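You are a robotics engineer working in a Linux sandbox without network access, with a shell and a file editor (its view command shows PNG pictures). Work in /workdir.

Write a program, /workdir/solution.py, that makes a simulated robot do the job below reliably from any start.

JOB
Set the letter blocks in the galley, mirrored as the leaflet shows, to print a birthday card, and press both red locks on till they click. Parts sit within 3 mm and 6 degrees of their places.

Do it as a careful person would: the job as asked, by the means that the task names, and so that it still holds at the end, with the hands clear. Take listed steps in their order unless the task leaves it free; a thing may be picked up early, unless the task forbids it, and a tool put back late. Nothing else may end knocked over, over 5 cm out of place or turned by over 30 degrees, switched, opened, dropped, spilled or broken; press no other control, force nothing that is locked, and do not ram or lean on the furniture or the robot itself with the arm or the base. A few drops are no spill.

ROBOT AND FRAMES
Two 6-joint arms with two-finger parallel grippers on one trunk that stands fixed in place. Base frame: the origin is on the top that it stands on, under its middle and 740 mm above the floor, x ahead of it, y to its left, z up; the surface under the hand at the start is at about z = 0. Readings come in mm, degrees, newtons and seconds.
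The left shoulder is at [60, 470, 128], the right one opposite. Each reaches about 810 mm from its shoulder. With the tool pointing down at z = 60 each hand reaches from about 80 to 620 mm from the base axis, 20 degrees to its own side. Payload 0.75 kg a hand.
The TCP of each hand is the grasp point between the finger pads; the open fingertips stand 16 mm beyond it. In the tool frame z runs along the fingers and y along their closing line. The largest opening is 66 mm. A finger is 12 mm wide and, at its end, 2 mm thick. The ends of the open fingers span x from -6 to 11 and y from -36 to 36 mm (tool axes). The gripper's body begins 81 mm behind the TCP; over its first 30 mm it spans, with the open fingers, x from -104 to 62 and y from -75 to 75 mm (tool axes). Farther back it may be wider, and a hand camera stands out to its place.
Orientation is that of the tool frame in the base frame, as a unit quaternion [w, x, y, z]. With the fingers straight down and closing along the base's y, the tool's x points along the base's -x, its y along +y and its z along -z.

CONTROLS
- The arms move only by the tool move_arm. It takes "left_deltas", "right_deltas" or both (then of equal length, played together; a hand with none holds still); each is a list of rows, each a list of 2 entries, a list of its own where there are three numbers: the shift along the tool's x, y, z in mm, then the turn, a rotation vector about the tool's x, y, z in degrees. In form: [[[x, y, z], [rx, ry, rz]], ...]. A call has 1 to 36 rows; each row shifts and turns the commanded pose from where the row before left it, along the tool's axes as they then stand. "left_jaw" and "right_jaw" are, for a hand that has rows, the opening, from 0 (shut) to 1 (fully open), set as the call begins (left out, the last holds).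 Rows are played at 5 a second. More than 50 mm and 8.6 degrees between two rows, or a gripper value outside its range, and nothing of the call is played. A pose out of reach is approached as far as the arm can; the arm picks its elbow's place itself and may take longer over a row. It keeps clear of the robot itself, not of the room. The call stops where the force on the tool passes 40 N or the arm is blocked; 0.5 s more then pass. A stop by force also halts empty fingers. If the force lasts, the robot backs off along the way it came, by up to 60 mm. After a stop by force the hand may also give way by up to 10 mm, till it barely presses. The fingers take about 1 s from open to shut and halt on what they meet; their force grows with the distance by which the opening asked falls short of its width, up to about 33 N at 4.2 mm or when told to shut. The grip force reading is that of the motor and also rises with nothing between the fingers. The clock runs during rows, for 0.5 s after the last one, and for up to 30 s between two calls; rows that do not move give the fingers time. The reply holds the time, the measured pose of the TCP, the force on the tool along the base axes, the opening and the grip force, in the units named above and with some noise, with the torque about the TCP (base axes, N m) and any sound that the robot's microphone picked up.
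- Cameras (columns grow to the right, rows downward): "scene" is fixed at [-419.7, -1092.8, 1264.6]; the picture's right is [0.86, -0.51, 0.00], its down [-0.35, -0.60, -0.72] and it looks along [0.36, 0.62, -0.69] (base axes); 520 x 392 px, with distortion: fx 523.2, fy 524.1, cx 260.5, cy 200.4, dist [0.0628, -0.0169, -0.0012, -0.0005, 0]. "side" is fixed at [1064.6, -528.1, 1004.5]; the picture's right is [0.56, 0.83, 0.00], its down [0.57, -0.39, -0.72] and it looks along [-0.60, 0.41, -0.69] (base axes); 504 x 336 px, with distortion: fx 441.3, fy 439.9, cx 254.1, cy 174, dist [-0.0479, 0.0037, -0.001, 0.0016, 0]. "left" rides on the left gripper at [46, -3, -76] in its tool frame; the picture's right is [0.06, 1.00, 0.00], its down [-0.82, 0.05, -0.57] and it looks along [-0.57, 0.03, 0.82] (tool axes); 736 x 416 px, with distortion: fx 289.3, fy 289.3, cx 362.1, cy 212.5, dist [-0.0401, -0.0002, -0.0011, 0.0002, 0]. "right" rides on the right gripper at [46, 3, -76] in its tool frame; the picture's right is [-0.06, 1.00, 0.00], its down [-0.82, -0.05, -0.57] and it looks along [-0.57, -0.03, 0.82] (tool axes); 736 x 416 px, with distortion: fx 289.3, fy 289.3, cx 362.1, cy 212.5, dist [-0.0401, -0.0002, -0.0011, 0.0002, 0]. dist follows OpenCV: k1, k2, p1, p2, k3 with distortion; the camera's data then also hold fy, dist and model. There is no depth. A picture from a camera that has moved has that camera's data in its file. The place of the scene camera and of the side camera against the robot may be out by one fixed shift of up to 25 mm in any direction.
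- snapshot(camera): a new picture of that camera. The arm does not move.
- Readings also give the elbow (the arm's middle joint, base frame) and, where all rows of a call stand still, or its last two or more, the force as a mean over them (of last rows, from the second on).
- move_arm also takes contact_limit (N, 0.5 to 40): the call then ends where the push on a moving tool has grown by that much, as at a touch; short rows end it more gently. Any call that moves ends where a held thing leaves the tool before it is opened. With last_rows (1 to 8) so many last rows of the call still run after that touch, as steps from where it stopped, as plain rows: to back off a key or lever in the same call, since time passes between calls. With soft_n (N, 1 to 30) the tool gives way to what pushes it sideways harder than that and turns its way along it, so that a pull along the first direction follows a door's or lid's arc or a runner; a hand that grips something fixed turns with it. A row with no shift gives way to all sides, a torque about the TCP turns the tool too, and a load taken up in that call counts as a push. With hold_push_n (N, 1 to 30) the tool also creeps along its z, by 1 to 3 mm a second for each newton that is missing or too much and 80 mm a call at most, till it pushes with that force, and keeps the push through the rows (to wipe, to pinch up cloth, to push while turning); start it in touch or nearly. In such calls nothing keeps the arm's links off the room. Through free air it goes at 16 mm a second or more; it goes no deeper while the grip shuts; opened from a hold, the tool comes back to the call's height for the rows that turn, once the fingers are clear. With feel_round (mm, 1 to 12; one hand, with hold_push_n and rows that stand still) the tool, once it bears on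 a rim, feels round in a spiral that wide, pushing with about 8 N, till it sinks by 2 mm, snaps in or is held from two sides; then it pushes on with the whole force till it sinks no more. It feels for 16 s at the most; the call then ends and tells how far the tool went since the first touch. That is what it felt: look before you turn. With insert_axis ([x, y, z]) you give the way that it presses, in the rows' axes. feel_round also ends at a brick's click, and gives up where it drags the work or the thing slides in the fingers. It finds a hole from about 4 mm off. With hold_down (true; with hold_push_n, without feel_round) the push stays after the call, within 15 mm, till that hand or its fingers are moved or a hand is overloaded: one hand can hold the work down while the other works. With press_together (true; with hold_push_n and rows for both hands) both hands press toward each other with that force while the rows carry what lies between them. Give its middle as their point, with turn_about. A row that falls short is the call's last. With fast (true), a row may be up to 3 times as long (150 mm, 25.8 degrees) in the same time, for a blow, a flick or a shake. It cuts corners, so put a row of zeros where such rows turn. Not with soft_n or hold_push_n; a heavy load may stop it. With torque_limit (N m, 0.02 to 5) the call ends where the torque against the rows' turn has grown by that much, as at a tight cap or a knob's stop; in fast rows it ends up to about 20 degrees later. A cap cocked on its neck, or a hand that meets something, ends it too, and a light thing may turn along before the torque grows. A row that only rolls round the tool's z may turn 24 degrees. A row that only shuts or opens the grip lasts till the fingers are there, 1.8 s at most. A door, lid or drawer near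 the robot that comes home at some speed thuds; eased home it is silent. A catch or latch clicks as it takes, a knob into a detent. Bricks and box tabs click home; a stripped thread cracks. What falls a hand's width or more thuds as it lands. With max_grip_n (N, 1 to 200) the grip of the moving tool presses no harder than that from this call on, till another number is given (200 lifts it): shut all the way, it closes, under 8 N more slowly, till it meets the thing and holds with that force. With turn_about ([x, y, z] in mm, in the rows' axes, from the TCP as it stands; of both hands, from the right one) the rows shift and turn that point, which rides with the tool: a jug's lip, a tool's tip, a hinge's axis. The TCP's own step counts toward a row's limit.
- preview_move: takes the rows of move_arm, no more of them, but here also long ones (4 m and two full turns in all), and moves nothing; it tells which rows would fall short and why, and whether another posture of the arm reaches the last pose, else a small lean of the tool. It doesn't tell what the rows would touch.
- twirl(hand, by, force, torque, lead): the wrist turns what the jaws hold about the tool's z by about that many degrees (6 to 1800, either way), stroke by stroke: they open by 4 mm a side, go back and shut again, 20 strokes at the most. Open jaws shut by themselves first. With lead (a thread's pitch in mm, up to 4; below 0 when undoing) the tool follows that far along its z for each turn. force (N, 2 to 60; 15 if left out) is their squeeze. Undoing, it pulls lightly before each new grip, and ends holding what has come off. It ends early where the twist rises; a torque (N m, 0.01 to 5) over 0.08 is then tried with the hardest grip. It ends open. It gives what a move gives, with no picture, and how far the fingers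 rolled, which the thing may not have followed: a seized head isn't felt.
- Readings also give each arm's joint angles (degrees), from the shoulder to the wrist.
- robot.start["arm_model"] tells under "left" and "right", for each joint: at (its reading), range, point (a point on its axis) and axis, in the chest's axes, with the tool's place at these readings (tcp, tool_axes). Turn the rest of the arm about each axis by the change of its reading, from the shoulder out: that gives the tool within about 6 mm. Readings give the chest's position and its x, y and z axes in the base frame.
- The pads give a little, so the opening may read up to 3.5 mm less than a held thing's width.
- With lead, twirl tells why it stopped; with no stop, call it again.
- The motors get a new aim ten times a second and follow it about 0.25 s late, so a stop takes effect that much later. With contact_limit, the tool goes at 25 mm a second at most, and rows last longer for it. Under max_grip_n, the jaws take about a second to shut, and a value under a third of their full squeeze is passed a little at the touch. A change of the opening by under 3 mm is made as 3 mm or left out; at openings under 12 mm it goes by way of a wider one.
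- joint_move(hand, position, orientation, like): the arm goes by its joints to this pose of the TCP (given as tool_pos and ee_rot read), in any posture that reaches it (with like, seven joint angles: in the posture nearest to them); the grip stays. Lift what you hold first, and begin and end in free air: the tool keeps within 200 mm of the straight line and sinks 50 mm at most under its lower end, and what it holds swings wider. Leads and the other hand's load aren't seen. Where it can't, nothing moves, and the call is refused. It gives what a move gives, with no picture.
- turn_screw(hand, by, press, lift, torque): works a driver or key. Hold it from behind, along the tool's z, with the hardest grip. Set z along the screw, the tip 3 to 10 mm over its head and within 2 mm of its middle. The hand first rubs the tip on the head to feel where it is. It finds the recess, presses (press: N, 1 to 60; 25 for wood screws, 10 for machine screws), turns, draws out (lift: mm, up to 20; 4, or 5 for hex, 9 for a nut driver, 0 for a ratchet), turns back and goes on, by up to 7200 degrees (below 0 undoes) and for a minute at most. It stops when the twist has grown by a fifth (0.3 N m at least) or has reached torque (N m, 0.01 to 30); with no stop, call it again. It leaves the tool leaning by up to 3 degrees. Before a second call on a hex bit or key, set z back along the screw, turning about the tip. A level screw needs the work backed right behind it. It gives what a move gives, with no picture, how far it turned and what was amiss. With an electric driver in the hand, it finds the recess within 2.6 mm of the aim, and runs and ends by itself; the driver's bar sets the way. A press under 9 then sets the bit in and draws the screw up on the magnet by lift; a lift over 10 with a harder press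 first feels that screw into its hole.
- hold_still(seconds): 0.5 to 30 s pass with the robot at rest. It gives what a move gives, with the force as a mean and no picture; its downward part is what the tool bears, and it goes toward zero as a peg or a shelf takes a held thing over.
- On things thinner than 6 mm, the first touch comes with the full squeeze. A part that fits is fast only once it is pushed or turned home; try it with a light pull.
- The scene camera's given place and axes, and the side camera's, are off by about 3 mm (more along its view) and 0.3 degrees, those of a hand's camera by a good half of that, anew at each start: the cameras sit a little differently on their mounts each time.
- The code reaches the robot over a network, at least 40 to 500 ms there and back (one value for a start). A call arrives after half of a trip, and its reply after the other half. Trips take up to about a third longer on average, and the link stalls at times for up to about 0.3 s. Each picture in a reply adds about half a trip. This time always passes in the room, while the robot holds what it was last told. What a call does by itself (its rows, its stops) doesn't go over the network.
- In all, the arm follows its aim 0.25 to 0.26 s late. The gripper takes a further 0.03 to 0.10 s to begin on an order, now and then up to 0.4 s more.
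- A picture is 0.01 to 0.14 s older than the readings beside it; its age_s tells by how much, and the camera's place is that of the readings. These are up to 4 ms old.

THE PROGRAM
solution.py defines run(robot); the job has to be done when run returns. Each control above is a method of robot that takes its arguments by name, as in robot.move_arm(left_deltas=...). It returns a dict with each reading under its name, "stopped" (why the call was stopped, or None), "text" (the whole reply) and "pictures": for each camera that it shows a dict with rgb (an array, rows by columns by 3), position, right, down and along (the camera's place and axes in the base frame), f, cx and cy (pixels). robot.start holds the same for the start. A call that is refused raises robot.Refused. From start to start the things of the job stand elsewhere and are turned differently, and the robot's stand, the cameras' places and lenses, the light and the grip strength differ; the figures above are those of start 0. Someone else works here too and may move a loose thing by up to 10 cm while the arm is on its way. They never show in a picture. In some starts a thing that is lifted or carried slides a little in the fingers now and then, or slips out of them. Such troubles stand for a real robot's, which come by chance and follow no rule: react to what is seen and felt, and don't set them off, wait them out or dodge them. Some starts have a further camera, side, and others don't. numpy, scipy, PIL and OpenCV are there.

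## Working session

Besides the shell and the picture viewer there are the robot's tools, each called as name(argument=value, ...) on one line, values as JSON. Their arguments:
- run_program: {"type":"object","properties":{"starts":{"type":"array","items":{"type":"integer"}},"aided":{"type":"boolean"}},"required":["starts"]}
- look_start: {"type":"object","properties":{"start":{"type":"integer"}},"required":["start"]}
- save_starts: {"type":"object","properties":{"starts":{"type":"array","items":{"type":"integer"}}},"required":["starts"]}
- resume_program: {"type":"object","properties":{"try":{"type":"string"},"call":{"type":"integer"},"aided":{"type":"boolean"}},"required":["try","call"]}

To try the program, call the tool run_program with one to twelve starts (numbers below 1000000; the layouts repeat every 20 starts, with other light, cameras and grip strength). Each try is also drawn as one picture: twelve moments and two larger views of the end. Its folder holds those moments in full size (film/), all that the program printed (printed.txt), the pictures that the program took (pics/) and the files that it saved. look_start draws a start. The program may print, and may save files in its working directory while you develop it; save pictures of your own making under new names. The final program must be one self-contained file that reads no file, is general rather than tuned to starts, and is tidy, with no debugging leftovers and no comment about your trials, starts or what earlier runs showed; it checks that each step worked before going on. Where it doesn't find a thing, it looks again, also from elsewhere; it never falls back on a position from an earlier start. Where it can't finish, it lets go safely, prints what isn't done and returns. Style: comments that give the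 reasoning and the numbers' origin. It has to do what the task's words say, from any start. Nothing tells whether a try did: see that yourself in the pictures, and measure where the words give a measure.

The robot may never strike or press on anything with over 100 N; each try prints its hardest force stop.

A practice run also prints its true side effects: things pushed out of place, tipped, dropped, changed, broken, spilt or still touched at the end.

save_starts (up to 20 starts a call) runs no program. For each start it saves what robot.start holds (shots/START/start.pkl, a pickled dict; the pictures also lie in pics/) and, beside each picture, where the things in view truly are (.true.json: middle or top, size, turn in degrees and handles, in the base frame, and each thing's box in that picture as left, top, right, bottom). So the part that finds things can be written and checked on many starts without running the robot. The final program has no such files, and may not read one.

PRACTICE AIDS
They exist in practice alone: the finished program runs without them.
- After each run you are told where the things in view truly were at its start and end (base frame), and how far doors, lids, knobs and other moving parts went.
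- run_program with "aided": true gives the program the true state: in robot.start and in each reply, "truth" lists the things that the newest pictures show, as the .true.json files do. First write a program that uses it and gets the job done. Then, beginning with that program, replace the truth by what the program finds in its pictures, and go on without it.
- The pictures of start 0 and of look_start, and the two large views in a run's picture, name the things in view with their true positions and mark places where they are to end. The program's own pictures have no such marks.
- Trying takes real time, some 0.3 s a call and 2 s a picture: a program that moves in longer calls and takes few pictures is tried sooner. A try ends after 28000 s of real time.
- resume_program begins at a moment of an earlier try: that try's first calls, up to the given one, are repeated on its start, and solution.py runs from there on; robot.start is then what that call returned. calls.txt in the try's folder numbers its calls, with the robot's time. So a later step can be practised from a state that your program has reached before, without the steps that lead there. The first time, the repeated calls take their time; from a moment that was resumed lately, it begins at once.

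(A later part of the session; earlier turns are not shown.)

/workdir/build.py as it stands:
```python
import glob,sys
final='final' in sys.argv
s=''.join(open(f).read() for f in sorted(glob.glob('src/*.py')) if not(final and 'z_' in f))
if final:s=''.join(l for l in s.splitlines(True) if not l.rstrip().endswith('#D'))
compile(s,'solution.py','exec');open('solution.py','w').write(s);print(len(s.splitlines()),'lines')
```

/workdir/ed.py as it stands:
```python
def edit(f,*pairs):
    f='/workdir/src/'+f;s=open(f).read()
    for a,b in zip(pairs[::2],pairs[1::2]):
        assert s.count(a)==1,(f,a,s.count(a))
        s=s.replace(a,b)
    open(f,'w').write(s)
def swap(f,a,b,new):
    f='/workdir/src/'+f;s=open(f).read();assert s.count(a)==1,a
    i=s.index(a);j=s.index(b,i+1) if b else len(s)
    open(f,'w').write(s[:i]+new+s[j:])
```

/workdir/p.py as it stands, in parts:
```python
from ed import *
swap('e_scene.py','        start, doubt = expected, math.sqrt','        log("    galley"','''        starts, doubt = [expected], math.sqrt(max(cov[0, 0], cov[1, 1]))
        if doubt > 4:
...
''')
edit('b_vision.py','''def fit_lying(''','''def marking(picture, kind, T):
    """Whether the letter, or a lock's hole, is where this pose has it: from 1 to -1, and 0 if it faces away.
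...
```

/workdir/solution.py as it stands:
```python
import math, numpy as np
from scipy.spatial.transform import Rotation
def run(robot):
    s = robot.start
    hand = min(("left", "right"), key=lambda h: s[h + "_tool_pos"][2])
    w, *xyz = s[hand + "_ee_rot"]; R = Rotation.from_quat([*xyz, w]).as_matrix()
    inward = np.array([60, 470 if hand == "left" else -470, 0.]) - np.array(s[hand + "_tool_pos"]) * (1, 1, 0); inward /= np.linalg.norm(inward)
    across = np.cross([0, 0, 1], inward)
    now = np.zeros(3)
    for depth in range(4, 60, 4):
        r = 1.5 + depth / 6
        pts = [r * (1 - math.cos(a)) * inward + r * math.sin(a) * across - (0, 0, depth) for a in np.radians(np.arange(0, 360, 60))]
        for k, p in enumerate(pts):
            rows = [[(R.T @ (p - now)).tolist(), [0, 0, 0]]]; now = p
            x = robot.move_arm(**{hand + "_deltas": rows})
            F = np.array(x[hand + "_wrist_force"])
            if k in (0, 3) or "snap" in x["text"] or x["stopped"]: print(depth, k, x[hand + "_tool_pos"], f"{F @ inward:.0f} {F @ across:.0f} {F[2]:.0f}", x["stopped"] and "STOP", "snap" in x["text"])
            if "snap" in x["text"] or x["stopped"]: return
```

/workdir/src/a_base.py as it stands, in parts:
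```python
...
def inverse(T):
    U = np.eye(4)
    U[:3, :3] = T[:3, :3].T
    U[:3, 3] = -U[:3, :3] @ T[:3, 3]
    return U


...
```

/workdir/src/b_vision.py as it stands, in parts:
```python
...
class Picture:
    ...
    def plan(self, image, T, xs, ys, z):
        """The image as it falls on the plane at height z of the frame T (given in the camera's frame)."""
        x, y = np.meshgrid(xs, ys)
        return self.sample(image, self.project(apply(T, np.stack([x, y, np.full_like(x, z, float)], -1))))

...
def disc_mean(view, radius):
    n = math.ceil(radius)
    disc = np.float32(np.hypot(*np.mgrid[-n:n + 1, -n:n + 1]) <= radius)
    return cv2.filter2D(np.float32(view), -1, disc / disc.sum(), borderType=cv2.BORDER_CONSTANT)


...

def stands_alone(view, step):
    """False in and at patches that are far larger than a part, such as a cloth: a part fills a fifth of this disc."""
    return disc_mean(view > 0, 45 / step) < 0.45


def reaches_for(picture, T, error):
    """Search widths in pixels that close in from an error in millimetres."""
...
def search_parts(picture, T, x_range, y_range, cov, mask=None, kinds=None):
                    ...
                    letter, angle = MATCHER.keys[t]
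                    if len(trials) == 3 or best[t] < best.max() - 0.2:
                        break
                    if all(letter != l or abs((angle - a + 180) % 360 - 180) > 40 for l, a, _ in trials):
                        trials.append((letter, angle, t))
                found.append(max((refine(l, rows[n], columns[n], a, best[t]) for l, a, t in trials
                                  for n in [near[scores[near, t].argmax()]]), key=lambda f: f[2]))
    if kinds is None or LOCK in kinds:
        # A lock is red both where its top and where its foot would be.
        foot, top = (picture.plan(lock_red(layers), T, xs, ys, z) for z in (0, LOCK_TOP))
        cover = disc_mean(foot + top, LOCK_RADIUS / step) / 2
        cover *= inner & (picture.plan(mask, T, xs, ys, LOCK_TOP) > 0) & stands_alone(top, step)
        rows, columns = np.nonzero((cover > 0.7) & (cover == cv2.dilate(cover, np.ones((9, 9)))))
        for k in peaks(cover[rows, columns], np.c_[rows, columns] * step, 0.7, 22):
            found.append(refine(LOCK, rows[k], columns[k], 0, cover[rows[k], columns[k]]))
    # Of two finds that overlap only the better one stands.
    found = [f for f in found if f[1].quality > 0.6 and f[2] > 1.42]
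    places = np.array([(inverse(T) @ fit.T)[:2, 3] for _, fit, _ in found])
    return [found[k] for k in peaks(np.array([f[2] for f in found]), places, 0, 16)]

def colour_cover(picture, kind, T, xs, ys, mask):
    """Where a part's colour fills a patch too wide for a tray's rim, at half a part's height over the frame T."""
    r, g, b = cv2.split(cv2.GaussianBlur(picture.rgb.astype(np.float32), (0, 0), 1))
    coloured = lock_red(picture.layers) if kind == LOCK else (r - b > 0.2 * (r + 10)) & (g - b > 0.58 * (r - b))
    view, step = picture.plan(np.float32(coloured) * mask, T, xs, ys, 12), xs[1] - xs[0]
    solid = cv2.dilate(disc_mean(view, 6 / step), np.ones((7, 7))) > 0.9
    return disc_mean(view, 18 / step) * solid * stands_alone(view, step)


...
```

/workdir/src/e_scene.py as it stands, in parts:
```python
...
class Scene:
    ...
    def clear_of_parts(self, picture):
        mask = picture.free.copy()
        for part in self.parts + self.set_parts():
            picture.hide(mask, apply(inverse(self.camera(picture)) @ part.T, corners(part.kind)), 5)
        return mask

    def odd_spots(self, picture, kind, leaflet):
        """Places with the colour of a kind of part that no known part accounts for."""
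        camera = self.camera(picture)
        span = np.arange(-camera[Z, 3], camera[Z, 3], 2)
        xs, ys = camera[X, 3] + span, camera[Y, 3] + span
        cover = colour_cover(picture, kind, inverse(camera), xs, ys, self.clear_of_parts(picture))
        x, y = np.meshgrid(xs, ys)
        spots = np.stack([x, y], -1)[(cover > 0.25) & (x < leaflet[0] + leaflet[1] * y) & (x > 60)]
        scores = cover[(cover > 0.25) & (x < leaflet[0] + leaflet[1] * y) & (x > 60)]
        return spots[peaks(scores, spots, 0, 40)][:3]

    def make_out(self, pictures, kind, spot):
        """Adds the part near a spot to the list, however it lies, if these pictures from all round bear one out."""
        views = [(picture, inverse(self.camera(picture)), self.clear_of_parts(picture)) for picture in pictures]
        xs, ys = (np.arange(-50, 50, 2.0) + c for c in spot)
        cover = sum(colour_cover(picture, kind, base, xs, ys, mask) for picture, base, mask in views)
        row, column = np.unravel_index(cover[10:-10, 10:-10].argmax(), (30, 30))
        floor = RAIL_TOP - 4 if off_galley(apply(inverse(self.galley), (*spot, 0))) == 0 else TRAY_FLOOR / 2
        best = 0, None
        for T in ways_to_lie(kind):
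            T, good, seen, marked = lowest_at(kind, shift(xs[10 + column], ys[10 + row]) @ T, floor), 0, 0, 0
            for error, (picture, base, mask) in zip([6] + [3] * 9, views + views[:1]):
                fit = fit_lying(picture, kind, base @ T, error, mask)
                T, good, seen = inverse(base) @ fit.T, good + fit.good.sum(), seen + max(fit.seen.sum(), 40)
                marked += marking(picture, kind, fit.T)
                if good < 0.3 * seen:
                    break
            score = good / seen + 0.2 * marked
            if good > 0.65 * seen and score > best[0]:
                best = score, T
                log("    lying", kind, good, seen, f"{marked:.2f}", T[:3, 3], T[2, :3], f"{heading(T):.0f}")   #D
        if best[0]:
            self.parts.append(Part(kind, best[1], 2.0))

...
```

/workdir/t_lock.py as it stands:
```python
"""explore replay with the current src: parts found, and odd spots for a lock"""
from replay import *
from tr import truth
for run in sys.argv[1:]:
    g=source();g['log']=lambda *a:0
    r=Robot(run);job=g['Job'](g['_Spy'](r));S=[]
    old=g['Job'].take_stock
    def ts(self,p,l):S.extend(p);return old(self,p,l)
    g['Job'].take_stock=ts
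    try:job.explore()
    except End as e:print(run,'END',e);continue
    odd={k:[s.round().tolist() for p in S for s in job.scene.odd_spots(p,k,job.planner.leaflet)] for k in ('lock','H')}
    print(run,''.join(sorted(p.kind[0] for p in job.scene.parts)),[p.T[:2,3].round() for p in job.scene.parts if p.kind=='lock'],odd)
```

```bash
cd /workdir && python3 - <<'EOF'
from ed import *
edit('b_vision.py',
'''def stands_alone(view, step):
    """False in and at patches that are far larger than a part, such as a cloth: a part fills a fifth of this disc."""
    return disc_mean(view > 0, 45 / step) < 0.45


''','',
'''        # A lock is red both where its top and where its foot would be.
''','''        # A lock is red both where its top and where its foot would be, and unlike a cloth not all round them.
''',
'''& stands_alone(top, step)''','''& (disc_mean(top > 0, 45 / step) < 0.45)''',
'''    solid = cv2.dilate(disc_mean(view, 6 / step), np.ones((7, 7))) > 0.9
    return disc_mean(view, 18 / step) * solid * stands_alone(view, step)''',
'''    return disc_mean(view, 18 / step) * (cv2.dilate(disc_mean(view > 0, 6 / step), np.ones((7, 7))) > 0.9)''')
swap('e_scene.py','    def odd_spots(','    def make_out(','''    def odd_spots(self, picture, kind, leaflet):
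        """Patches with the colour and the size of a kind of part, seen whole, that no known part accounts for."""
        camera, step = self.camera(picture), 2
        span = np.arange(-camera[Z, 3], camera[Z, 3], step)
        xs, ys = camera[X, 3] + span, camera[Y, 3] + span
        cover = colour_cover(picture, kind, inverse(camera), xs, ys, self.clear_of_parts(picture))
        _, labels, stats, middles = cv2.connectedComponentsWithStats(np.uint8(cover > 0.25))
        in_view = cv2.erode(picture.plan(picture.free, inverse(camera), xs, ys, 12), np.ones((7, 7)), borderValue=0)
        likely = stats[:, cv2.CC_STAT_AREA] * step ** 2 < 2500      # a block's top and two sides cover 2300 square mm
        likely[labels[in_view == 0]] = False
        return [spot for spot in middles[likely] * step + (xs[0], ys[0]) if 60 < spot[X] < leaflet[0] + leaflet[1] * spot[Y]]

''')
EOF
time python3 t_lock.py 017_start48 017_start43 015_start24 015_start25 015_start26 2>&1 | cut -c1-500
```

```text
017_start48 AABDHHIPPRTYYll [array([285., 464.]), array([ 215., -160.])] {'lock': [], 'H': []}
017_start43 AABDHHPPRTYYll [array([ 289., -399.]), array([198.,  83.])] {'lock': [], 'H': [[465.0, -369.0], [466.0, -369.0], [467.0, -369.0]]}
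015_start24 AABDHHIPPRTYYll [array([239., 348.]), array([ 328., -276.])] {'lock': [], 'H': [[408.0, -135.0], [243.0, -632.0], [317.0, -633.0]]}
015_start25 AABDHHIPPRTYYll [array([310., 371.]), array([ 272., -409.])] {'lock': [], 'H': [[225.0, -131.0]]}
015_start26 AABDHHIPPRTYYll [array([189., 381.]), array([ 206., -265.])] {'lock': [], 'H': []}
real	2m0.507s
user	2m33.859s
sys	0m11.518s
```

```bash
cd /workdir && python3 build.py && cp -r src src_024
```

```text
2043 lines
```

run_program(starts=[100,101,102,104,105,106,107,109,110,111,112,113])

```text
start 100: the program ran to its end; ended at 1165 s after 839 calls; force stops 0; side effects: none; picture: runs/024_start100/film.png
truly, at the start (base frame, mm): type galley middle [269.0, -50.0, 10.0], turned 154.0 degrees; letter h block middle [257.0, 177.0, 17.0], turned 24.0 degrees; letter a block middle [329.0, 327.0, 17.0], turned 25.0 degrees; letter p block middle [386.0, -256.0, 17.0], turned 109.0 degrees; letter p block middle [291.0, -224.0, 17.0], turned -146.0 degrees; letter y block middle [298.0, 247.0, 17.0], turned 8.0 degrees; letter b block middle [299.0, -309.0, 17.0], turned 178.0 degrees; letter i block middle [398.0, -350.0, 17.0], turned 94.0 degrees; letter r block middle [456.0, 365.0, 12.0], turned 100.0 degrees; letter t block middle [254.0, 355.0, 17.0], turned -114.0 degrees; letter h block middle [289.0, -404.0, 17.0], turned 108.0 degrees; letter d block middle [346.0, -386.0, 17.0], turned 107.0 degrees; letter a block middle [328.0, 160.0, 17.0], turned 150.0 degrees; letter y block middle [394.0, 265.0, 17.0], turned -132.0 degrees; line lock middle [455.0, 114.0, 13.0], turned 52.0 degrees; line lock middle [243.0, -343.0, 18.0], turned 150.0 degrees
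truly, at the end (base frame, mm): type galley middle [269.0, -50.0, 10.0], turned 154.0 degrees; letter h block middle [200.0, -48.0, 18.0], turned 154.0 degrees; letter a block middle [318.0, -42.0, 18.0], turned 154.0 degrees; letter p block middle [247.0, -72.0, 18.0], turned 154.0 degrees; letter p block middle [267.0, -82.0, 18.0], turned 154.0 degrees; letter y block middle [290.0, -92.0, 18.0], turned 154.0 degrees; letter b block middle [197.0, 18.0, 18.0], turned 154.0 degrees; letter i block middle [213.0, 10.0, 18.0], turned 154.0 degrees; letter r block middle [230.0, 2.0, 18.0], turned 154.0 degrees; letter t block middle [251.0, -8.0, 18.0], turned 154.0 degrees; letter h block middle [272.0, -19.0, 18.0], turned 154.0 degrees; letter d block middle [295.0, -30.0, 18.0], turned 154.0 degrees; letter a block middle [224.0, -60.0, 18.0], turned 154.0 degrees; letter y block middle [343.0, -55.0, 18.0], turned 154.0 degrees; line lock middle [368.0, -67.0, 19.0], turned -160.0 degrees; line lock middle [314.0, -105.0, 19.0], turned -60.0 degrees
Both words are set and both locks have clicked.
2 setbacks

start 101: the program ran to its end; ended at 1193 s after 864 calls; force stops 0; side effects: none; picture: runs/024_start101/film.png
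truly, at the start (base frame, mm): type galley middle [333.0, -78.0, 10.0], turned -172.0 degrees; letter h block middle [304.0, 157.0, 17.0], turned 97.0 degrees; letter a block middle [354.0, 304.0, 17.0], turned -23.0 degrees; letter p block middle [268.0, -427.0, 17.0], turned 178.0 degrees; letter p block middle [263.0, -296.0, 17.0], turned -4.0 degrees; letter y block middle [354.0, 208.0, 17.0], turned 4.0 degrees; letter b block middle [378.0, -246.0, 17.0], turned 101.0 degrees; letter i block middle [398.0, -344.0, 17.0], turned 13.0 degrees; letter r block middle [243.0, 92.0, 17.0], turned 92.0 degrees; letter t block middle [285.0, 314.0, 17.0], turned 94.0 degrees; letter h block middle [408.0, -502.0, 12.0], turned -96.0 degrees; letter d block middle [196.0, -424.0, 12.0], turned 104.0 degrees; letter a block middle [269.0, 221.0, 17.0], turned -146.0 degrees; letter y block middle [383.0, 92.0, 17.0], turned -4.0 degrees; line lock middle [459.0, 192.0, 13.0], turned -24.0 degrees; line lock middle [311.0, -378.0, 18.0], turned 132.0 degrees
truly, at the end (base frame, mm): type galley middle [333.0, -77.0, 10.0], turned -172.0 degrees; letter h block middle [318.0, -50.0, 18.0], turned -172.0 degrees; letter a block middle [369.0, -42.0, 18.0], turned -173.0 degrees; letter p block middle [326.0, -107.0, 18.0], turned -172.0 degrees; letter p block middle [349.0, -104.0, 18.0], turned -172.0 degrees; letter y block middle [396.0, -40.0, 18.0], turned -172.0 degrees; letter b block middle [235.0, -61.0, 18.0], turned -172.0 degrees; letter i block middle [253.0, -58.0, 18.0], turned 8.0 degrees; letter r block middle [271.0, -56.0, 18.0], turned -172.0 degrees; letter t block middle [294.0, -52.0, 18.0], turned -172.0 degrees; letter h block middle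 [275.0, -114.0, 18.0], turned 8.0 degrees; letter d block middle [343.0, -47.0, 18.0], turned -172.0 degrees; letter a block middle [301.0, -111.0, 18.0], turned -172.0 degrees; letter y block middle [374.0, -101.0, 18.0], turned -172.0 degrees; line lock middle [424.0, -35.0, 19.0], turned 163.0 degrees; line lock middle [401.0, -97.0, 19.0], turned -39.0 degrees
Both words are set and both locks have clicked.
1 setbacks

start 102: the program ran to its end; ended at 753 s after 549 calls; force stops 0; side effects: none; picture: runs/024_start102/film.png
truly, at the start (base frame, mm): type galley middle [203.0, 14.0, 10.0], turned -17.0 degrees; letter h block middle [171.0, 171.0, 17.0], turned -59.0 degrees; letter a block middle [275.0, 369.0, 17.0], turned -146.0 degrees; letter p block middle [328.0, -200.0, 17.0], turned 37.0 degrees; letter p block middle [231.0, -193.0, 17.0], turned 44.0 degrees; letter y block middle [271.0, 216.0, 17.0], turned 151.0 degrees; letter b block middle [333.0, -323.0, 17.0], turned -39.0 degrees; letter i block middle [347.0, -372.0, 17.0], turned -105.0 degrees; letter r block middle [326.0, 187.0, 17.0], turned 177.0 degrees; letter t block middle [221.0, 331.0, 17.0], turned -11.0 degrees; letter h block middle [408.0, -283.0, 12.0], turned 156.0 degrees; letter d block middle [191.0, -367.0, 17.0], turned -73.0 degrees; letter a block middle [345.0, 435.0, 12.0], turned 11.0 degrees; letter y block middle [298.0, 274.0, 17.0], turned 1.0 degrees; line lock middle [195.0, 274.0, 18.0], turned 175.0 degrees; line lock middle [189.0, -292.0, 18.0], turned -122.0 degrees
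truly, at the end (base frame, mm): type galley middle [203.0, 13.0, 10.0], turned -17.0 degrees; letter h block middle [272.0, 23.0, 18.0], turned 163.0 degrees; letter a block middle [246.0, 31.0, 18.0], turned -17.0 degrees; letter p block middle [222.0, 38.0, 18.0], turned -17.0 degrees; letter p block middle [200.0, 44.0, 18.0], turned -17.0 degrees; letter y block middle [176.0, 52.0, 18.0], turned -17.0 degrees; letter b block middle [286.0, -42.0, 18.0], turned -17.0 degrees; letter i block middle [268.0, -37.0, 18.0], turned 163.0 degrees; letter r block middle [251.0, -31.0, 18.0], turned -17.0 degrees; letter t block middle [228.0, -24.0, 18.0], turned -17.0 degrees; letter h block middle [408.0, -283.0, 12.0], turned 156.0 degrees; letter d block middle [191.0, -367.0, 17.0], turned -73.0 degrees; letter a block middle [345.0, 435.0, 12.0], turned 11.0 degrees; letter y block middle [298.0, 274.0, 17.0], turned 1.0 degrees; line lock middle [195.0, 274.0, 18.0], turned 175.0 degrees; line lock middle [189.0, -292.0, 18.0], turned -122.0 degrees
Stopped: no part for H, letter 5 of BIRTHDAY is to be seen within reach
Not done: H, letter 5 of BIRTHDAY; D, letter 6 of BIRTHDAY; A, letter 7 of BIRTHDAY; Y, letter 8 of BIRTHDAY; the lock of HAPPY; the lock of BIRTHDAY
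0 setbacks

start 104: the program ran to its end; ended at 983 s after 820 calls; force stops 0; side effects: none; picture: runs/024_start104/film.png
truly, at the start (base frame, mm): type galley middle [271.0, 59.0, 10.0], turned 162.0 degrees; letter h block middle [312.0, 215.0, 17.0], turned -150.0 degrees; letter a block middle [462.0, 349.0, 12.0], turned 114.0 degrees; letter p block middle [269.0, -328.0, 17.0], turned 14.0 degrees; letter p block middle [369.0, -78.0, 12.0], turned -71.0 degrees; letter y block middle [347.0, 382.0, 17.0], turned 32.0 degrees; letter b block middle [386.0, -228.0, 17.0], turned -162.0 degrees; letter i block middle [389.0, -409.0, 12.0], turned -166.0 degrees; letter r block middle [395.0, 406.0, 17.0], turned 179.0 degrees; letter t block middle [272.0, 406.0, 17.0], turned -174.0 degrees; letter h block middle [457.0, -219.0, 12.0], turned 1.0 degrees; letter d block middle [404.0, -324.0, 17.0], turned 18.0 degrees; letter a block middle [461.0, 293.0, 12.0], turned 116.0 degrees; letter y block middle [399.0, 244.0, 17.0], turned -112.0 degrees; line lock middle [233.0, 347.0, 18.0], turned 111.0 degrees; line lock middle [331.0, -273.0, 18.0], turned -167.0 degrees
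truly, at the end (base frame, mm): type galley middle [271.0, 58.0, 10.0], turned 162.0 degrees; letter h block middle [269.0, 89.0, 18.0], turned -18.0 degrees; letter a block middle [319.0, 73.0, 18.0], turned 162.0 degrees; letter p block middle [252.0, 33.0, 18.0], turned 162.0 degrees; letter p block middle [273.0, 26.0, 18.0], turned 162.0 degrees; letter y block middle [297.0, 19.0, 18.0], turned 162.0 degrees; letter b block middle [189.0, 115.0, 18.0], turned 162.0 degrees; letter i block middle [206.0, 109.0, 18.0], turned -18.0 degrees; letter r block middle [224.0, 104.0, 18.0], turned 162.0 degrees; letter t block middle [246.0, 97.0, 18.0], turned 162.0 degrees; letter h block middle [202.0, 49.0, 18.0], turned 162.0 degrees; letter d block middle [293.0, 81.0, 18.0], turned 162.0 degrees; letter a block middle [228.0, 41.0, 18.0], turned 162.0 degrees; letter y block middle [346.0, 65.0, 18.0], turned 162.0 degrees; line lock middle [371.0, 56.0, 19.0], turned -89.0 degrees; line lock middle [323.0, 11.0, 19.0], turned -6.0 degrees
Both words are set and both locks have clicked.
0 setbacks

start 105: the program did not end by itself; ended at 91 s after 73 calls; force stops 0; side effects: none; picture: runs/024_start105/film.png
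truly, at the start (base frame, mm): type galley middle [293.0, 69.0, 10.0], turned 172.0 degrees; letter h block middle [284.0, 242.0, 17.0], turned -26.0 degrees; letter a block middle [407.0, 290.0, 17.0], turned -90.0 degrees; letter p block middle [456.0, -389.0, 12.0], turned -80.0 degrees; letter p block middle [346.0, -167.0, 17.0], turned -158.0 degrees; letter y block middle [387.0, 384.0, 17.0], turned 109.0 degrees; letter b block middle [456.0, -280.0, 12.0], turned 0.0 degrees; letter i block middle [378.0, -367.0, 17.0], turned -67.0 degrees; letter r block middle [458.0, 286.0, 12.0], turned 162.0 degrees; letter t block middle [243.0, 390.0, 17.0], turned 58.0 degrees; letter h block middle [396.0, -309.0, 17.0], turned 40.0 degrees; letter d block middle [332.0, -224.0, 17.0], turned 118.0 degrees; letter a block middle [388.0, 230.0, 17.0], turned 127.0 degrees; letter y block middle [459.0, 406.0, 12.0], turned -43.0 degrees; line lock middle [308.0, 371.0, 18.0], turned -107.0 degrees; line lock middle [274.0, -409.0, 13.0], turned -104.0 degrees
truly, at the end (base frame, mm): type galley middle [293.0, 69.0, 10.0], turned 172.0 degrees; letter h block middle [284.0, 242.0, 17.0], turned -26.0 degrees; letter a block middle [407.0, 290.0, 17.0], turned -90.0 degrees; letter p block middle [456.0, -389.0, 12.0], turned -80.0 degrees; letter p block middle [346.0, -167.0, 17.0], turned -158.0 degrees; letter y block middle [387.0, 384.0, 17.0], turned 109.0 degrees; letter b block middle [456.0, -280.0, 12.0], turned 0.0 degrees; letter i block middle [378.0, -367.0, 17.0], turned -67.0 degrees; letter r block middle [458.0, 286.0, 12.0], turned 162.0 degrees; letter t block middle [243.0, 390.0, 17.0], turned 58.0 degrees; letter h block middle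 [396.0, -309.0, 17.0], turned 40.0 degrees; letter d block middle [332.0, -224.0, 17.0], turned 118.0 degrees; letter a block middle [388.0, 230.0, 17.0], turned 127.0 degrees; letter y block middle [459.0, 406.0, 12.0], turned -43.0 degrees; line lock middle [308.0, 371.0, 18.0], turned -107.0 degrees; line lock middle [274.0, -409.0, 13.0], turned -104.0 degrees

start 106: the program ran to its end; ended at 888 s after 699 calls; force stops 0; side effects: none; picture: runs/024_start106/film.png
truly, at the start (base frame, mm): type galley middle [263.0, 64.0, 10.0], turned -177.0 degrees; letter h block middle [323.0, 273.0, 17.0], turned 117.0 degrees; letter a block middle [284.0, 335.0, 17.0], turned -26.0 degrees; letter p block middle [407.0, -346.0, 12.0], turned 142.0 degrees; letter p block middle [207.0, -108.0, 17.0], turned 144.0 degrees; letter y block middle [270.0, 445.0, 17.0], turned 144.0 degrees; letter b block middle [404.0, -246.0, 12.0], turned -148.0 degrees; letter i block middle [237.0, -360.0, 12.0], turned -34.0 degrees; letter r block middle [225.0, 286.0, 17.0], turned -30.0 degrees; letter t block middle [218.0, 443.0, 17.0], turned 15.0 degrees; letter h block middle [407.0, -89.0, 12.0], turned -13.0 degrees; letter d block middle [284.0, -229.0, 17.0], turned 124.0 degrees; letter a block middle [157.0, 200.0, 12.0], turned 93.0 degrees; letter y block middle [408.0, 330.0, 12.0], turned -165.0 degrees; line lock middle [189.0, 378.0, 18.0], turned -95.0 degrees; line lock middle [201.0, -268.0, 18.0], turned -67.0 degrees
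truly, at the end (base frame, mm): type galley middle [263.0, 63.0, 10.0], turned -177.0 degrees; letter h block middle [250.0, 92.0, 18.0], turned -177.0 degrees; letter a block middle [229.0, 33.0, 18.0], turned -177.0 degrees; letter p block middle [254.0, 34.0, 18.0], turned -177.0 degrees; letter p block middle [277.0, 35.0, 18.0], turned -177.0 degrees; letter y block middle [302.0, 37.0, 18.0], turned -177.0 degrees; letter b block middle [166.0, 87.0, 18.0], turned -177.0 degrees; letter i block middle [184.0, 88.0, 18.0], turned -177.0 degrees; letter r block middle [203.0, 89.0, 18.0], turned -177.0 degrees; letter t block middle [226.0, 90.0, 18.0], turned -177.0 degrees; letter h block middle [202.0, 31.0, 18.0], turned 3.0 degrees; letter d block middle [275.0, 93.0, 18.0], turned -177.0 degrees; letter a block middle [302.0, 95.0, 18.0], turned -177.0 degrees; letter y block middle [330.0, 96.0, 18.0], turned -177.0 degrees; line lock middle [357.0, 98.0, 19.0], turned 119.0 degrees; line lock middle [329.0, 38.0, 19.0], turned 117.0 degrees
Both words are set and both locks have clicked.
1 setbacks

start 107: the program ran to its end; ended at 935 s after 697 calls; force stops 0; side effects: none; picture: runs/024_start107/film.png
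truly, at the start (base frame, mm): type galley middle [298.0, -17.0, 10.0], turned -34.0 degrees; letter h block middle [457.0, 195.0, 12.0], turned 48.0 degrees; letter a block middle [252.0, 252.0, 17.0], turned 123.0 degrees; letter p block middle [408.0, -351.0, 17.0], turned 89.0 degrees; letter p block middle [324.0, -216.0, 17.0], turned 84.0 degrees; letter y block middle [274.0, 172.0, 17.0], turned 9.0 degrees; letter b block middle [385.0, -198.0, 17.0], turned 23.0 degrees; letter i block middle [348.0, -257.0, 17.0], turned 95.0 degrees; letter r block middle [323.0, 294.0, 17.0], turned -179.0 degrees; letter t block middle [246.0, 320.0, 17.0], turned 157.0 degrees; letter h block middle [288.0, -396.0, 17.0], turned -166.0 degrees; letter d block middle [350.0, -362.0, 17.0], turned -31.0 degrees; letter a block middle [401.0, 202.0, 17.0], turned 157.0 degrees; letter y block middle [340.0, 186.0, 17.0], turned 66.0 degrees; line lock middle [324.0, 361.0, 18.0], turned 10.0 degrees; line lock middle [293.0, -289.0, 18.0], turned 178.0 degrees
truly, at the end (base frame, mm): type galley middle [298.0, -18.0, 10.0], turned -35.0 degrees; letter h block middle [291.0, -48.0, 18.0], turned -35.0 degrees; letter a block middle [344.0, -14.0, 18.0], turned -35.0 degrees; letter p block middle [323.0, 0.0, 18.0], turned -35.0 degrees; letter p block middle [304.0, 13.0, 18.0], turned -35.0 degrees; letter y block middle [226.0, -3.0, 18.0], turned -35.0 degrees; letter b block middle [359.0, -96.0, 18.0], turned -35.0 degrees; letter i block middle [344.0, -86.0, 18.0], turned -35.0 degrees; letter r block middle [329.0, -76.0, 18.0], turned -35.0 degrees; letter t block middle [310.0, -62.0, 18.0], turned -35.0 degrees; letter h block middle [366.0, -30.0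, 18.0], turned 145.0 degrees; letter d block middle [269.0, -34.0, 18.0], turned -35.0 degrees; letter a block middle [248.0, -18.0, 18.0], turned -35.0 degrees; letter y block middle [284.0, 27.0, 18.0], turned -35.0 degrees; line lock middle [261.0, 43.0, 19.0], turned -24.0 degrees; line lock middle [202.0, 13.0, 19.0], turned 137.0 degrees
Both words are set and both locks have clicked.
1 setbacks

start 109: the program ran to its end; ended at 824 s after 731 calls; force stops 0; side effects: none; picture: runs/024_start109/film.png
truly, at the start (base frame, mm): type galley middle [278.0, 15.0, 10.0], turned -4.0 degrees; letter h block middle [194.0, 298.0, 17.0], turned 37.0 degrees; letter a block middle [279.0, 177.0, 17.0], turned 61.0 degrees; letter p block middle [240.0, -315.0, 17.0], turned 175.0 degrees; letter p block middle [253.0, -202.0, 17.0], turned -103.0 degrees; letter y block middle [275.0, 250.0, 17.0], turned -94.0 degrees; letter b block middle [397.0, -457.0, 12.0], turned -173.0 degrees; letter i block middle [342.0, -412.0, 17.0], turned -128.0 degrees; letter r block middle [292.0, 309.0, 17.0], turned 3.0 degrees; letter t block middle [364.0, 263.0, 17.0], turned -160.0 degrees; letter h block middle [242.0, -262.0, 17.0], turned 51.0 degrees; letter d block middle [342.0, -365.0, 17.0], turned 2.0 degrees; letter a block middle [409.0, 206.0, 12.0], turned -5.0 degrees; letter y block middle [187.0, 146.0, 17.0], turned 19.0 degrees; line lock middle [272.0, 355.0, 18.0], turned -14.0 degrees; line lock middle [232.0, -458.0, 13.0], turned -135.0 degrees
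truly, at the end (base frame, mm): type galley middle [280.0, 14.0, 10.0], turned -3.0 degrees; letter h block middle [289.0, -15.0, 18.0], turned -3.0 degrees; letter a block middle [238.0, -12.0, 18.0], turned -3.0 degrees; letter p block middle [269.0, 44.0, 18.0], turned -3.0 degrees; letter p block middle [292.0, 42.0, 18.0], turned -3.0 degrees; letter y block middle [244.0, 46.0, 18.0], turned -3.0 degrees; letter b block middle [373.0, -20.0, 18.0], turned -3.0 degrees; letter i block middle [355.0, -19.0, 18.0], turned 177.0 degrees; letter r block middle [337.0, -18.0, 18.0], turned -3.0 degrees; letter t block middle [313.0, -16.0, 18.0], turned -3.0 degrees; letter h block middle [344.0, 39.0, 18.0], turned 177.0 degrees; letter d block middle [264.0, -14.0, 18.0], turned -3.0 degrees; letter a block middle [317.0, 42.0, 18.0], turned -3.0 degrees; letter y block middle [210.0, -10.0, 18.0], turned -3.0 degrees; line lock middle [217.0, 47.0, 19.0], turned -17.0 degrees; line lock middle [182.0, -9.0, 19.0], turned -137.0 degrees
Both words are set and both locks have clicked.
2 setbacks

start 110: the program did not end by itself; ended at 75 s after 73 calls; force stops 0; side effects: none; picture: runs/024_start110/film.png
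truly, at the start (base frame, mm): type galley middle [316.0, -20.0, 10.0], turned 176.0 degrees; letter h block middle [371.0, 205.0, 17.0], turned 91.0 degrees; letter a block middle [393.0, 378.0, 17.0], turned -96.0 degrees; letter p block middle [403.0, -218.0, 17.0], turned 28.0 degrees; letter p block middle [291.0, -174.0, 17.0], turned -45.0 degrees; letter y block middle [355.0, 305.0, 17.0], turned -106.0 degrees; letter b block middle [331.0, -325.0, 17.0], turned -15.0 degrees; letter i block middle [253.0, -308.0, 17.0], turned 164.0 degrees; letter r block middle [194.0, 151.0, 12.0], turned 8.0 degrees; letter t block middle [265.0, 345.0, 17.0], turned 110.0 degrees; letter h block middle [395.0, -354.0, 17.0], turned 13.0 degrees; letter d block middle [357.0, -272.0, 17.0], turned 1.0 degrees; letter a block middle [315.0, 224.0, 17.0], turned -118.0 degrees; letter y block middle [268.0, 398.0, 17.0], turned 138.0 degrees; line lock middle [458.0, 252.0, 13.0], turned -159.0 degrees; line lock middle [261.0, -369.0, 18.0], turned -82.0 degrees
truly, at the end (base frame, mm): type galley middle [316.0, -20.0, 10.0], turned 176.0 degrees; letter h block middle [371.0, 205.0, 17.0], turned 91.0 degrees; letter a block middle [393.0, 378.0, 17.0], turned -96.0 degrees; letter p block middle [403.0, -218.0, 17.0], turned 28.0 degrees; letter p block middle [291.0, -174.0, 17.0], turned -45.0 degrees; letter y block middle [355.0, 305.0, 17.0], turned -106.0 degrees; letter b block middle [331.0, -325.0, 17.0], turned -15.0 degrees; letter i block middle [253.0, -308.0, 17.0], turned 164.0 degrees; letter r block middle [194.0, 151.0, 12.0], turned 8.0 degrees; letter t block middle [265.0, 345.0, 17.0], turned 110.0 degrees; letter h block middle [395.0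, -354.0, 17.0], turned 13.0 degrees; letter d block middle [357.0, -272.0, 17.0], turned 1.0 degrees; letter a block middle [315.0, 224.0, 17.0], turned -118.0 degrees; letter y block middle [268.0, 398.0, 17.0], turned 138.0 degrees; line lock middle [458.0, 252.0, 13.0], turned -159.0 degrees; line lock middle [261.0, -369.0, 18.0], turned -82.0 degrees

start 111: the program did not end by itself; ended at 88 s after 78 calls; force stops 0; side effects: none; picture: runs/024_start111/film.png
truly, at the start (base frame, mm): type galley middle [326.0, 90.0, 10.0], turned 8.0 degrees; letter h block middle [184.0, 277.0, 12.0], turned 11.0 degrees; letter a block middle [387.0, 375.0, 17.0], turned -108.0 degrees; letter p block middle [193.0, -238.0, 12.0], turned -20.0 degrees; letter p block middle [262.0, -52.0, 17.0], turned 92.0 degrees; letter y block middle [451.0, 266.0, 12.0], turned 174.0 degrees; letter b block middle [453.0, -100.0, 12.0], turned 91.0 degrees; letter i block middle [244.0, -247.0, 17.0], turned 86.0 degrees; letter r block middle [289.0, 479.0, 17.0], turned 41.0 degrees; letter t block middle [236.0, 391.0, 17.0], turned 23.0 degrees; letter h block middle [287.0, -118.0, 17.0], turned 10.0 degrees; letter d block middle [401.0, -143.0, 17.0], turned 139.0 degrees; letter a block middle [458.0, 427.0, 12.0], turned 30.0 degrees; letter y block middle [305.0, 393.0, 17.0], turned -45.0 degrees; line lock middle [389.0, 312.0, 18.0], turned 54.0 degrees; line lock middle [275.0, -204.0, 18.0], turned -65.0 degrees
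truly, at the end (base frame, mm): type galley middle [326.0, 90.0, 10.0], turned 8.0 degrees; letter h block middle [184.0, 277.0, 12.0], turned 11.0 degrees; letter a block middle [387.0, 375.0, 17.0], turned -108.0 degrees; letter p block middle [193.0, -238.0, 12.0], turned -20.0 degrees; letter p block middle [262.0, -52.0, 17.0], turned 92.0 degrees; letter y block middle [451.0, 266.0, 12.0], turned 174.0 degrees; letter b block middle [453.0, -100.0, 12.0], turned 91.0 degrees; letter i block middle [244.0, -247.0, 17.0], turned 86.0 degrees; letter r block middle [289.0, 479.0, 17.0], turned 41.0 degrees; letter t block middle [236.0, 391.0, 17.0], turned 23.0 degrees; letter h block middle [287.0, -118.0, 17.0], turned 10.0 degrees; letter d block middle [401.0, -143.0, 17.0], turned 139.0 degrees; letter a block middle [458.0, 427.0, 12.0], turned 30.0 degrees; letter y block middle [305.0, 393.0, 17.0], turned -45.0 degrees; line lock middle [389.0, 312.0, 18.0], turned 54.0 degrees; line lock middle [275.0, -204.0, 18.0], turned -65.0 degrees

start 112: the program did not end by itself; ended at 90 s after 74 calls; force stops 0; side effects: none; picture: runs/024_start112/film.png
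truly, at the start (base frame, mm): type galley middle [273.0, 5.0, 10.0], turned -19.0 degrees; letter h block middle [318.0, 248.0, 17.0], turned -33.0 degrees; letter a block middle [355.0, 348.0, 17.0], turned 7.0 degrees; letter p block middle [194.0, -398.0, 17.0], turned 17.0 degrees; letter p block middle [306.0, -128.0, 12.0], turned -144.0 degrees; letter y block middle [404.0, 286.0, 12.0], turned 23.0 degrees; letter b block middle [409.0, -320.0, 12.0], turned 164.0 degrees; letter i block middle [142.0, -354.0, 12.0], turned 87.0 degrees; letter r block middle [275.0, 328.0, 17.0], turned -85.0 degrees; letter t block middle [262.0, 271.0, 17.0], turned 70.0 degrees; letter h block middle [262.0, -298.0, 17.0], turned 63.0 degrees; letter d block middle [334.0, -219.0, 17.0], turned 164.0 degrees; letter a block middle [212.0, 146.0, 17.0], turned 167.0 degrees; letter y block middle [408.0, 349.0, 12.0], turned -158.0 degrees; line lock middle [202.0, 203.0, 18.0], turned 85.0 degrees; line lock middle [406.0, -177.0, 13.0], turned -75.0 degrees
truly, at the end (base frame, mm): type galley middle [273.0, 5.0, 10.0], turned -19.0 degrees; letter h block middle [318.0, 248.0, 17.0], turned -33.0 degrees; letter a block middle [355.0, 348.0, 17.0], turned 7.0 degrees; letter p block middle [194.0, -398.0, 17.0], turned 17.0 degrees; letter p block middle [306.0, -128.0, 12.0], turned -144.0 degrees; letter y block middle [404.0, 286.0, 12.0], turned 23.0 degrees; letter b block middle [409.0, -320.0, 12.0], turned 164.0 degrees; letter i block middle [142.0, -354.0, 12.0], turned 87.0 degrees; letter r block middle [275.0, 328.0, 17.0], turned -85.0 degrees; letter t block middle [262.0, 271.0, 17.0], turned 70.0 degrees; letter h block middle [262.0, -298.0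, 17.0], turned 63.0 degrees; letter d block middle [334.0, -219.0, 17.0], turned 164.0 degrees; letter a block middle [212.0, 146.0, 17.0], turned 167.0 degrees; letter y block middle [408.0, 349.0, 12.0], turned -158.0 degrees; line lock middle [202.0, 203.0, 18.0], turned 85.0 degrees; line lock middle [406.0, -177.0, 13.0], turned -75.0 degrees

start 113: the program did not end by itself; ended at 114 s after 80 calls; force stops 0; side effects: none; picture: runs/024_start113/film.png
truly, at the start (base frame, mm): type galley middle [284.0, 26.0, 10.0], turned -136.0 degrees; letter h block middle [388.0, 318.0, 17.0], turned -46.0 degrees; letter a block middle [335.0, 232.0, 17.0], turned 125.0 degrees; letter p block middle [385.0, -180.0, 17.0], turned -106.0 degrees; letter p block middle [288.0, -159.0, 17.0], turned -85.0 degrees; letter y block middle [340.0, 401.0, 17.0], turned 24.0 degrees; letter b block middle [326.0, -226.0, 17.0], turned 46.0 degrees; letter i block middle [365.0, -356.0, 17.0], turned 74.0 degrees; letter r block middle [258.0, 271.0, 17.0], turned -24.0 degrees; letter t block middle [398.0, 194.0, 17.0], turned -46.0 degrees; letter h block middle [234.0, -310.0, 17.0], turned 3.0 degrees; letter d block middle [265.0, -252.0, 17.0], turned 70.0 degrees; letter a block middle [251.0, 385.0, 17.0], turned -125.0 degrees; letter y block middle [266.0, 220.0, 17.0], turned 111.0 degrees; line lock middle [392.0, 247.0, 18.0], turned 87.0 degrees; line lock middle [459.0, -315.0, 13.0], turned 118.0 degrees
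truly, at the end (base frame, mm): type galley middle [284.0, 26.0, 10.0], turned -136.0 degrees; letter h block middle [388.0, 318.0, 17.0], turned -46.0 degrees; letter a block middle [335.0, 232.0, 17.0], turned 125.0 degrees; letter p block middle [385.0, -180.0, 17.0], turned -106.0 degrees; letter p block middle [288.0, -159.0, 17.0], turned -85.0 degrees; letter y block middle [340.0, 401.0, 17.0], turned 24.0 degrees; letter b block middle [326.0, -226.0, 17.0], turned 46.0 degrees; letter i block middle [365.0, -356.0, 17.0], turned 74.0 degrees; letter r block middle [258.0, 271.0, 17.0], turned -24.0 degrees; letter t block middle [398.0, 194.0, 17.0], turned -46.0 degrees; letter h block middle [234.0, -310.0, 17.0], turned 3.0 degrees; letter d block middle [265.0, -252.0, 17.0], turned 70.0 degrees; letter a block middle [251.0, 385.0, 17.0], turned -125.0 degrees; letter y block middle [266.0, 220.0, 17.0], turned 111.0 degrees; line lock middle [392.0, 247.0, 18.0], turned 87.0 degrees; line lock middle [459.0, -315.0, 13.0], turned 118.0 degrees
```

```bash
cd /workdir; for s in 105 110 111 112 113; do echo == $s; ls -la --time-style=full-iso runs/024_start$s | tail -n +4 | cut -c24-; cat runs/024_start$s/printed.txt | tail -5; tail -2 runs/024_start$s/calls.txt; done; ls -la --time-style=full-iso runs/024_start10[0124679]/printed.txt | cut -c24-; free -m; df -h . | tail -1; dmesg 2>/dev/null | tail -5; cat /sys/fs/cgroup/memory.events /sys/fs/cgroup/memory.max /sys/fs/cgroup/memory.peak 2>/dev/null
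```

```text
== 105
nt    1469 1970-01-01 00:00:00.000000000 +0000 calls.txt
nt    4096 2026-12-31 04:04:28.510945112 +0000 film
nt 1472819 1970-01-01 00:00:00.000000000 +0000 film.png
nt    4096 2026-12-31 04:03:44.680576916 +0000 pics
nt       0 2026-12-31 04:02:14.839183661 +0000 printed.txt
nt  105450 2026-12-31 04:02:13.359945910 +0000 solution.py
72 90.3 s move_arm
73 90.6 s snapshot
== 110
nt    1466 1970-01-01 00:00:00.000000000 +0000 calls.txt
nt    4096 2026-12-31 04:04:01.686944131 +0000 film
nt 1513293 1970-01-01 00:00:00.000000000 +0000 film.png
nt    4096 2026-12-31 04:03:05.369071570 +0000 pics
nt       0 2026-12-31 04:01:55.634151126 +0000 printed.txt
nt  105450 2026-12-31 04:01:55.177854413 +0000 solution.py
72 74.5 s move_arm
73 74.5 s snapshot
== 111
nt    1566 1970-01-01 00:00:00.000000000 +0000 calls.txt
nt    4096 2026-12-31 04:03:40.766943367 +0000 film
nt 1578039 1970-01-01 00:00:00.000000000 +0000 film.png
nt    4096 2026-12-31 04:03:01.606425254 +0000 pics
nt       0 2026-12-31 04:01:41.946478642 +0000 printed.txt
nt  105450 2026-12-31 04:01:41.588239063 +0000 solution.py
77 88.0 s move_arm
78 88.2 s snapshot
== 112
nt    1488 1970-01-01 00:00:00.000000000 +0000 calls.txt
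nt    4096 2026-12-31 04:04:07.202944333 +0000 film
nt 1516862 1970-01-01 00:00:00.000000000 +0000 film.png
nt    4096 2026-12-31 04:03:15.376890213 +0000 pics
nt       0 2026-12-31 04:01:56.792811397 +0000 printed.txt
nt  105450 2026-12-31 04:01:56.491757505 +0000 solution.py
73 89.2 s move_arm
74 89.5 s snapshot
== 113
nt    1614 1970-01-01 00:00:00.000000000 +0000 calls.txt
nt    4096 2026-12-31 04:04:09.518944418 +0000 film
nt 1460331 1970-01-01 00:00:00.000000000 +0000 film.png
nt    4096 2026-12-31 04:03:19.689634686 +0000 pics
nt       0 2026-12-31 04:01:42.407118695 +0000 printed.txt
nt  105450 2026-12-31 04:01:42.096974773 +0000 solution.py
79 113.8 s move_arm
80 114.1 s snapshot
t  59 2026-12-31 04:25:20.838990883 +0000 runs/024_start100/printed.txt
t  59 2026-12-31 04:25:51.011288771 +0000 runs/024_start101/printed.txt
t 233 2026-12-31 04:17:39.606974026 +0000 runs/024_start102/printed.txt
t  59 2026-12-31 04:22:25.626984479 +0000 runs/024_start104/printed.txt
t  59 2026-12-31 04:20:39.658980606 +0000 runs/024_start106/printed.txt
t  59 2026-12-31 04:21:36.302982677 +0000 runs/024_start107/printed.txt
t  59 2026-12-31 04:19:36.590978301 +0000 runs/024_start109/printed.txt
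               total        used        free      shared  buff/cache   available
Mem:            3984         366        3494          13         351        3618
Swap:              0           0           0
/dev/vda        252G  3.9G   78G   5% /
```

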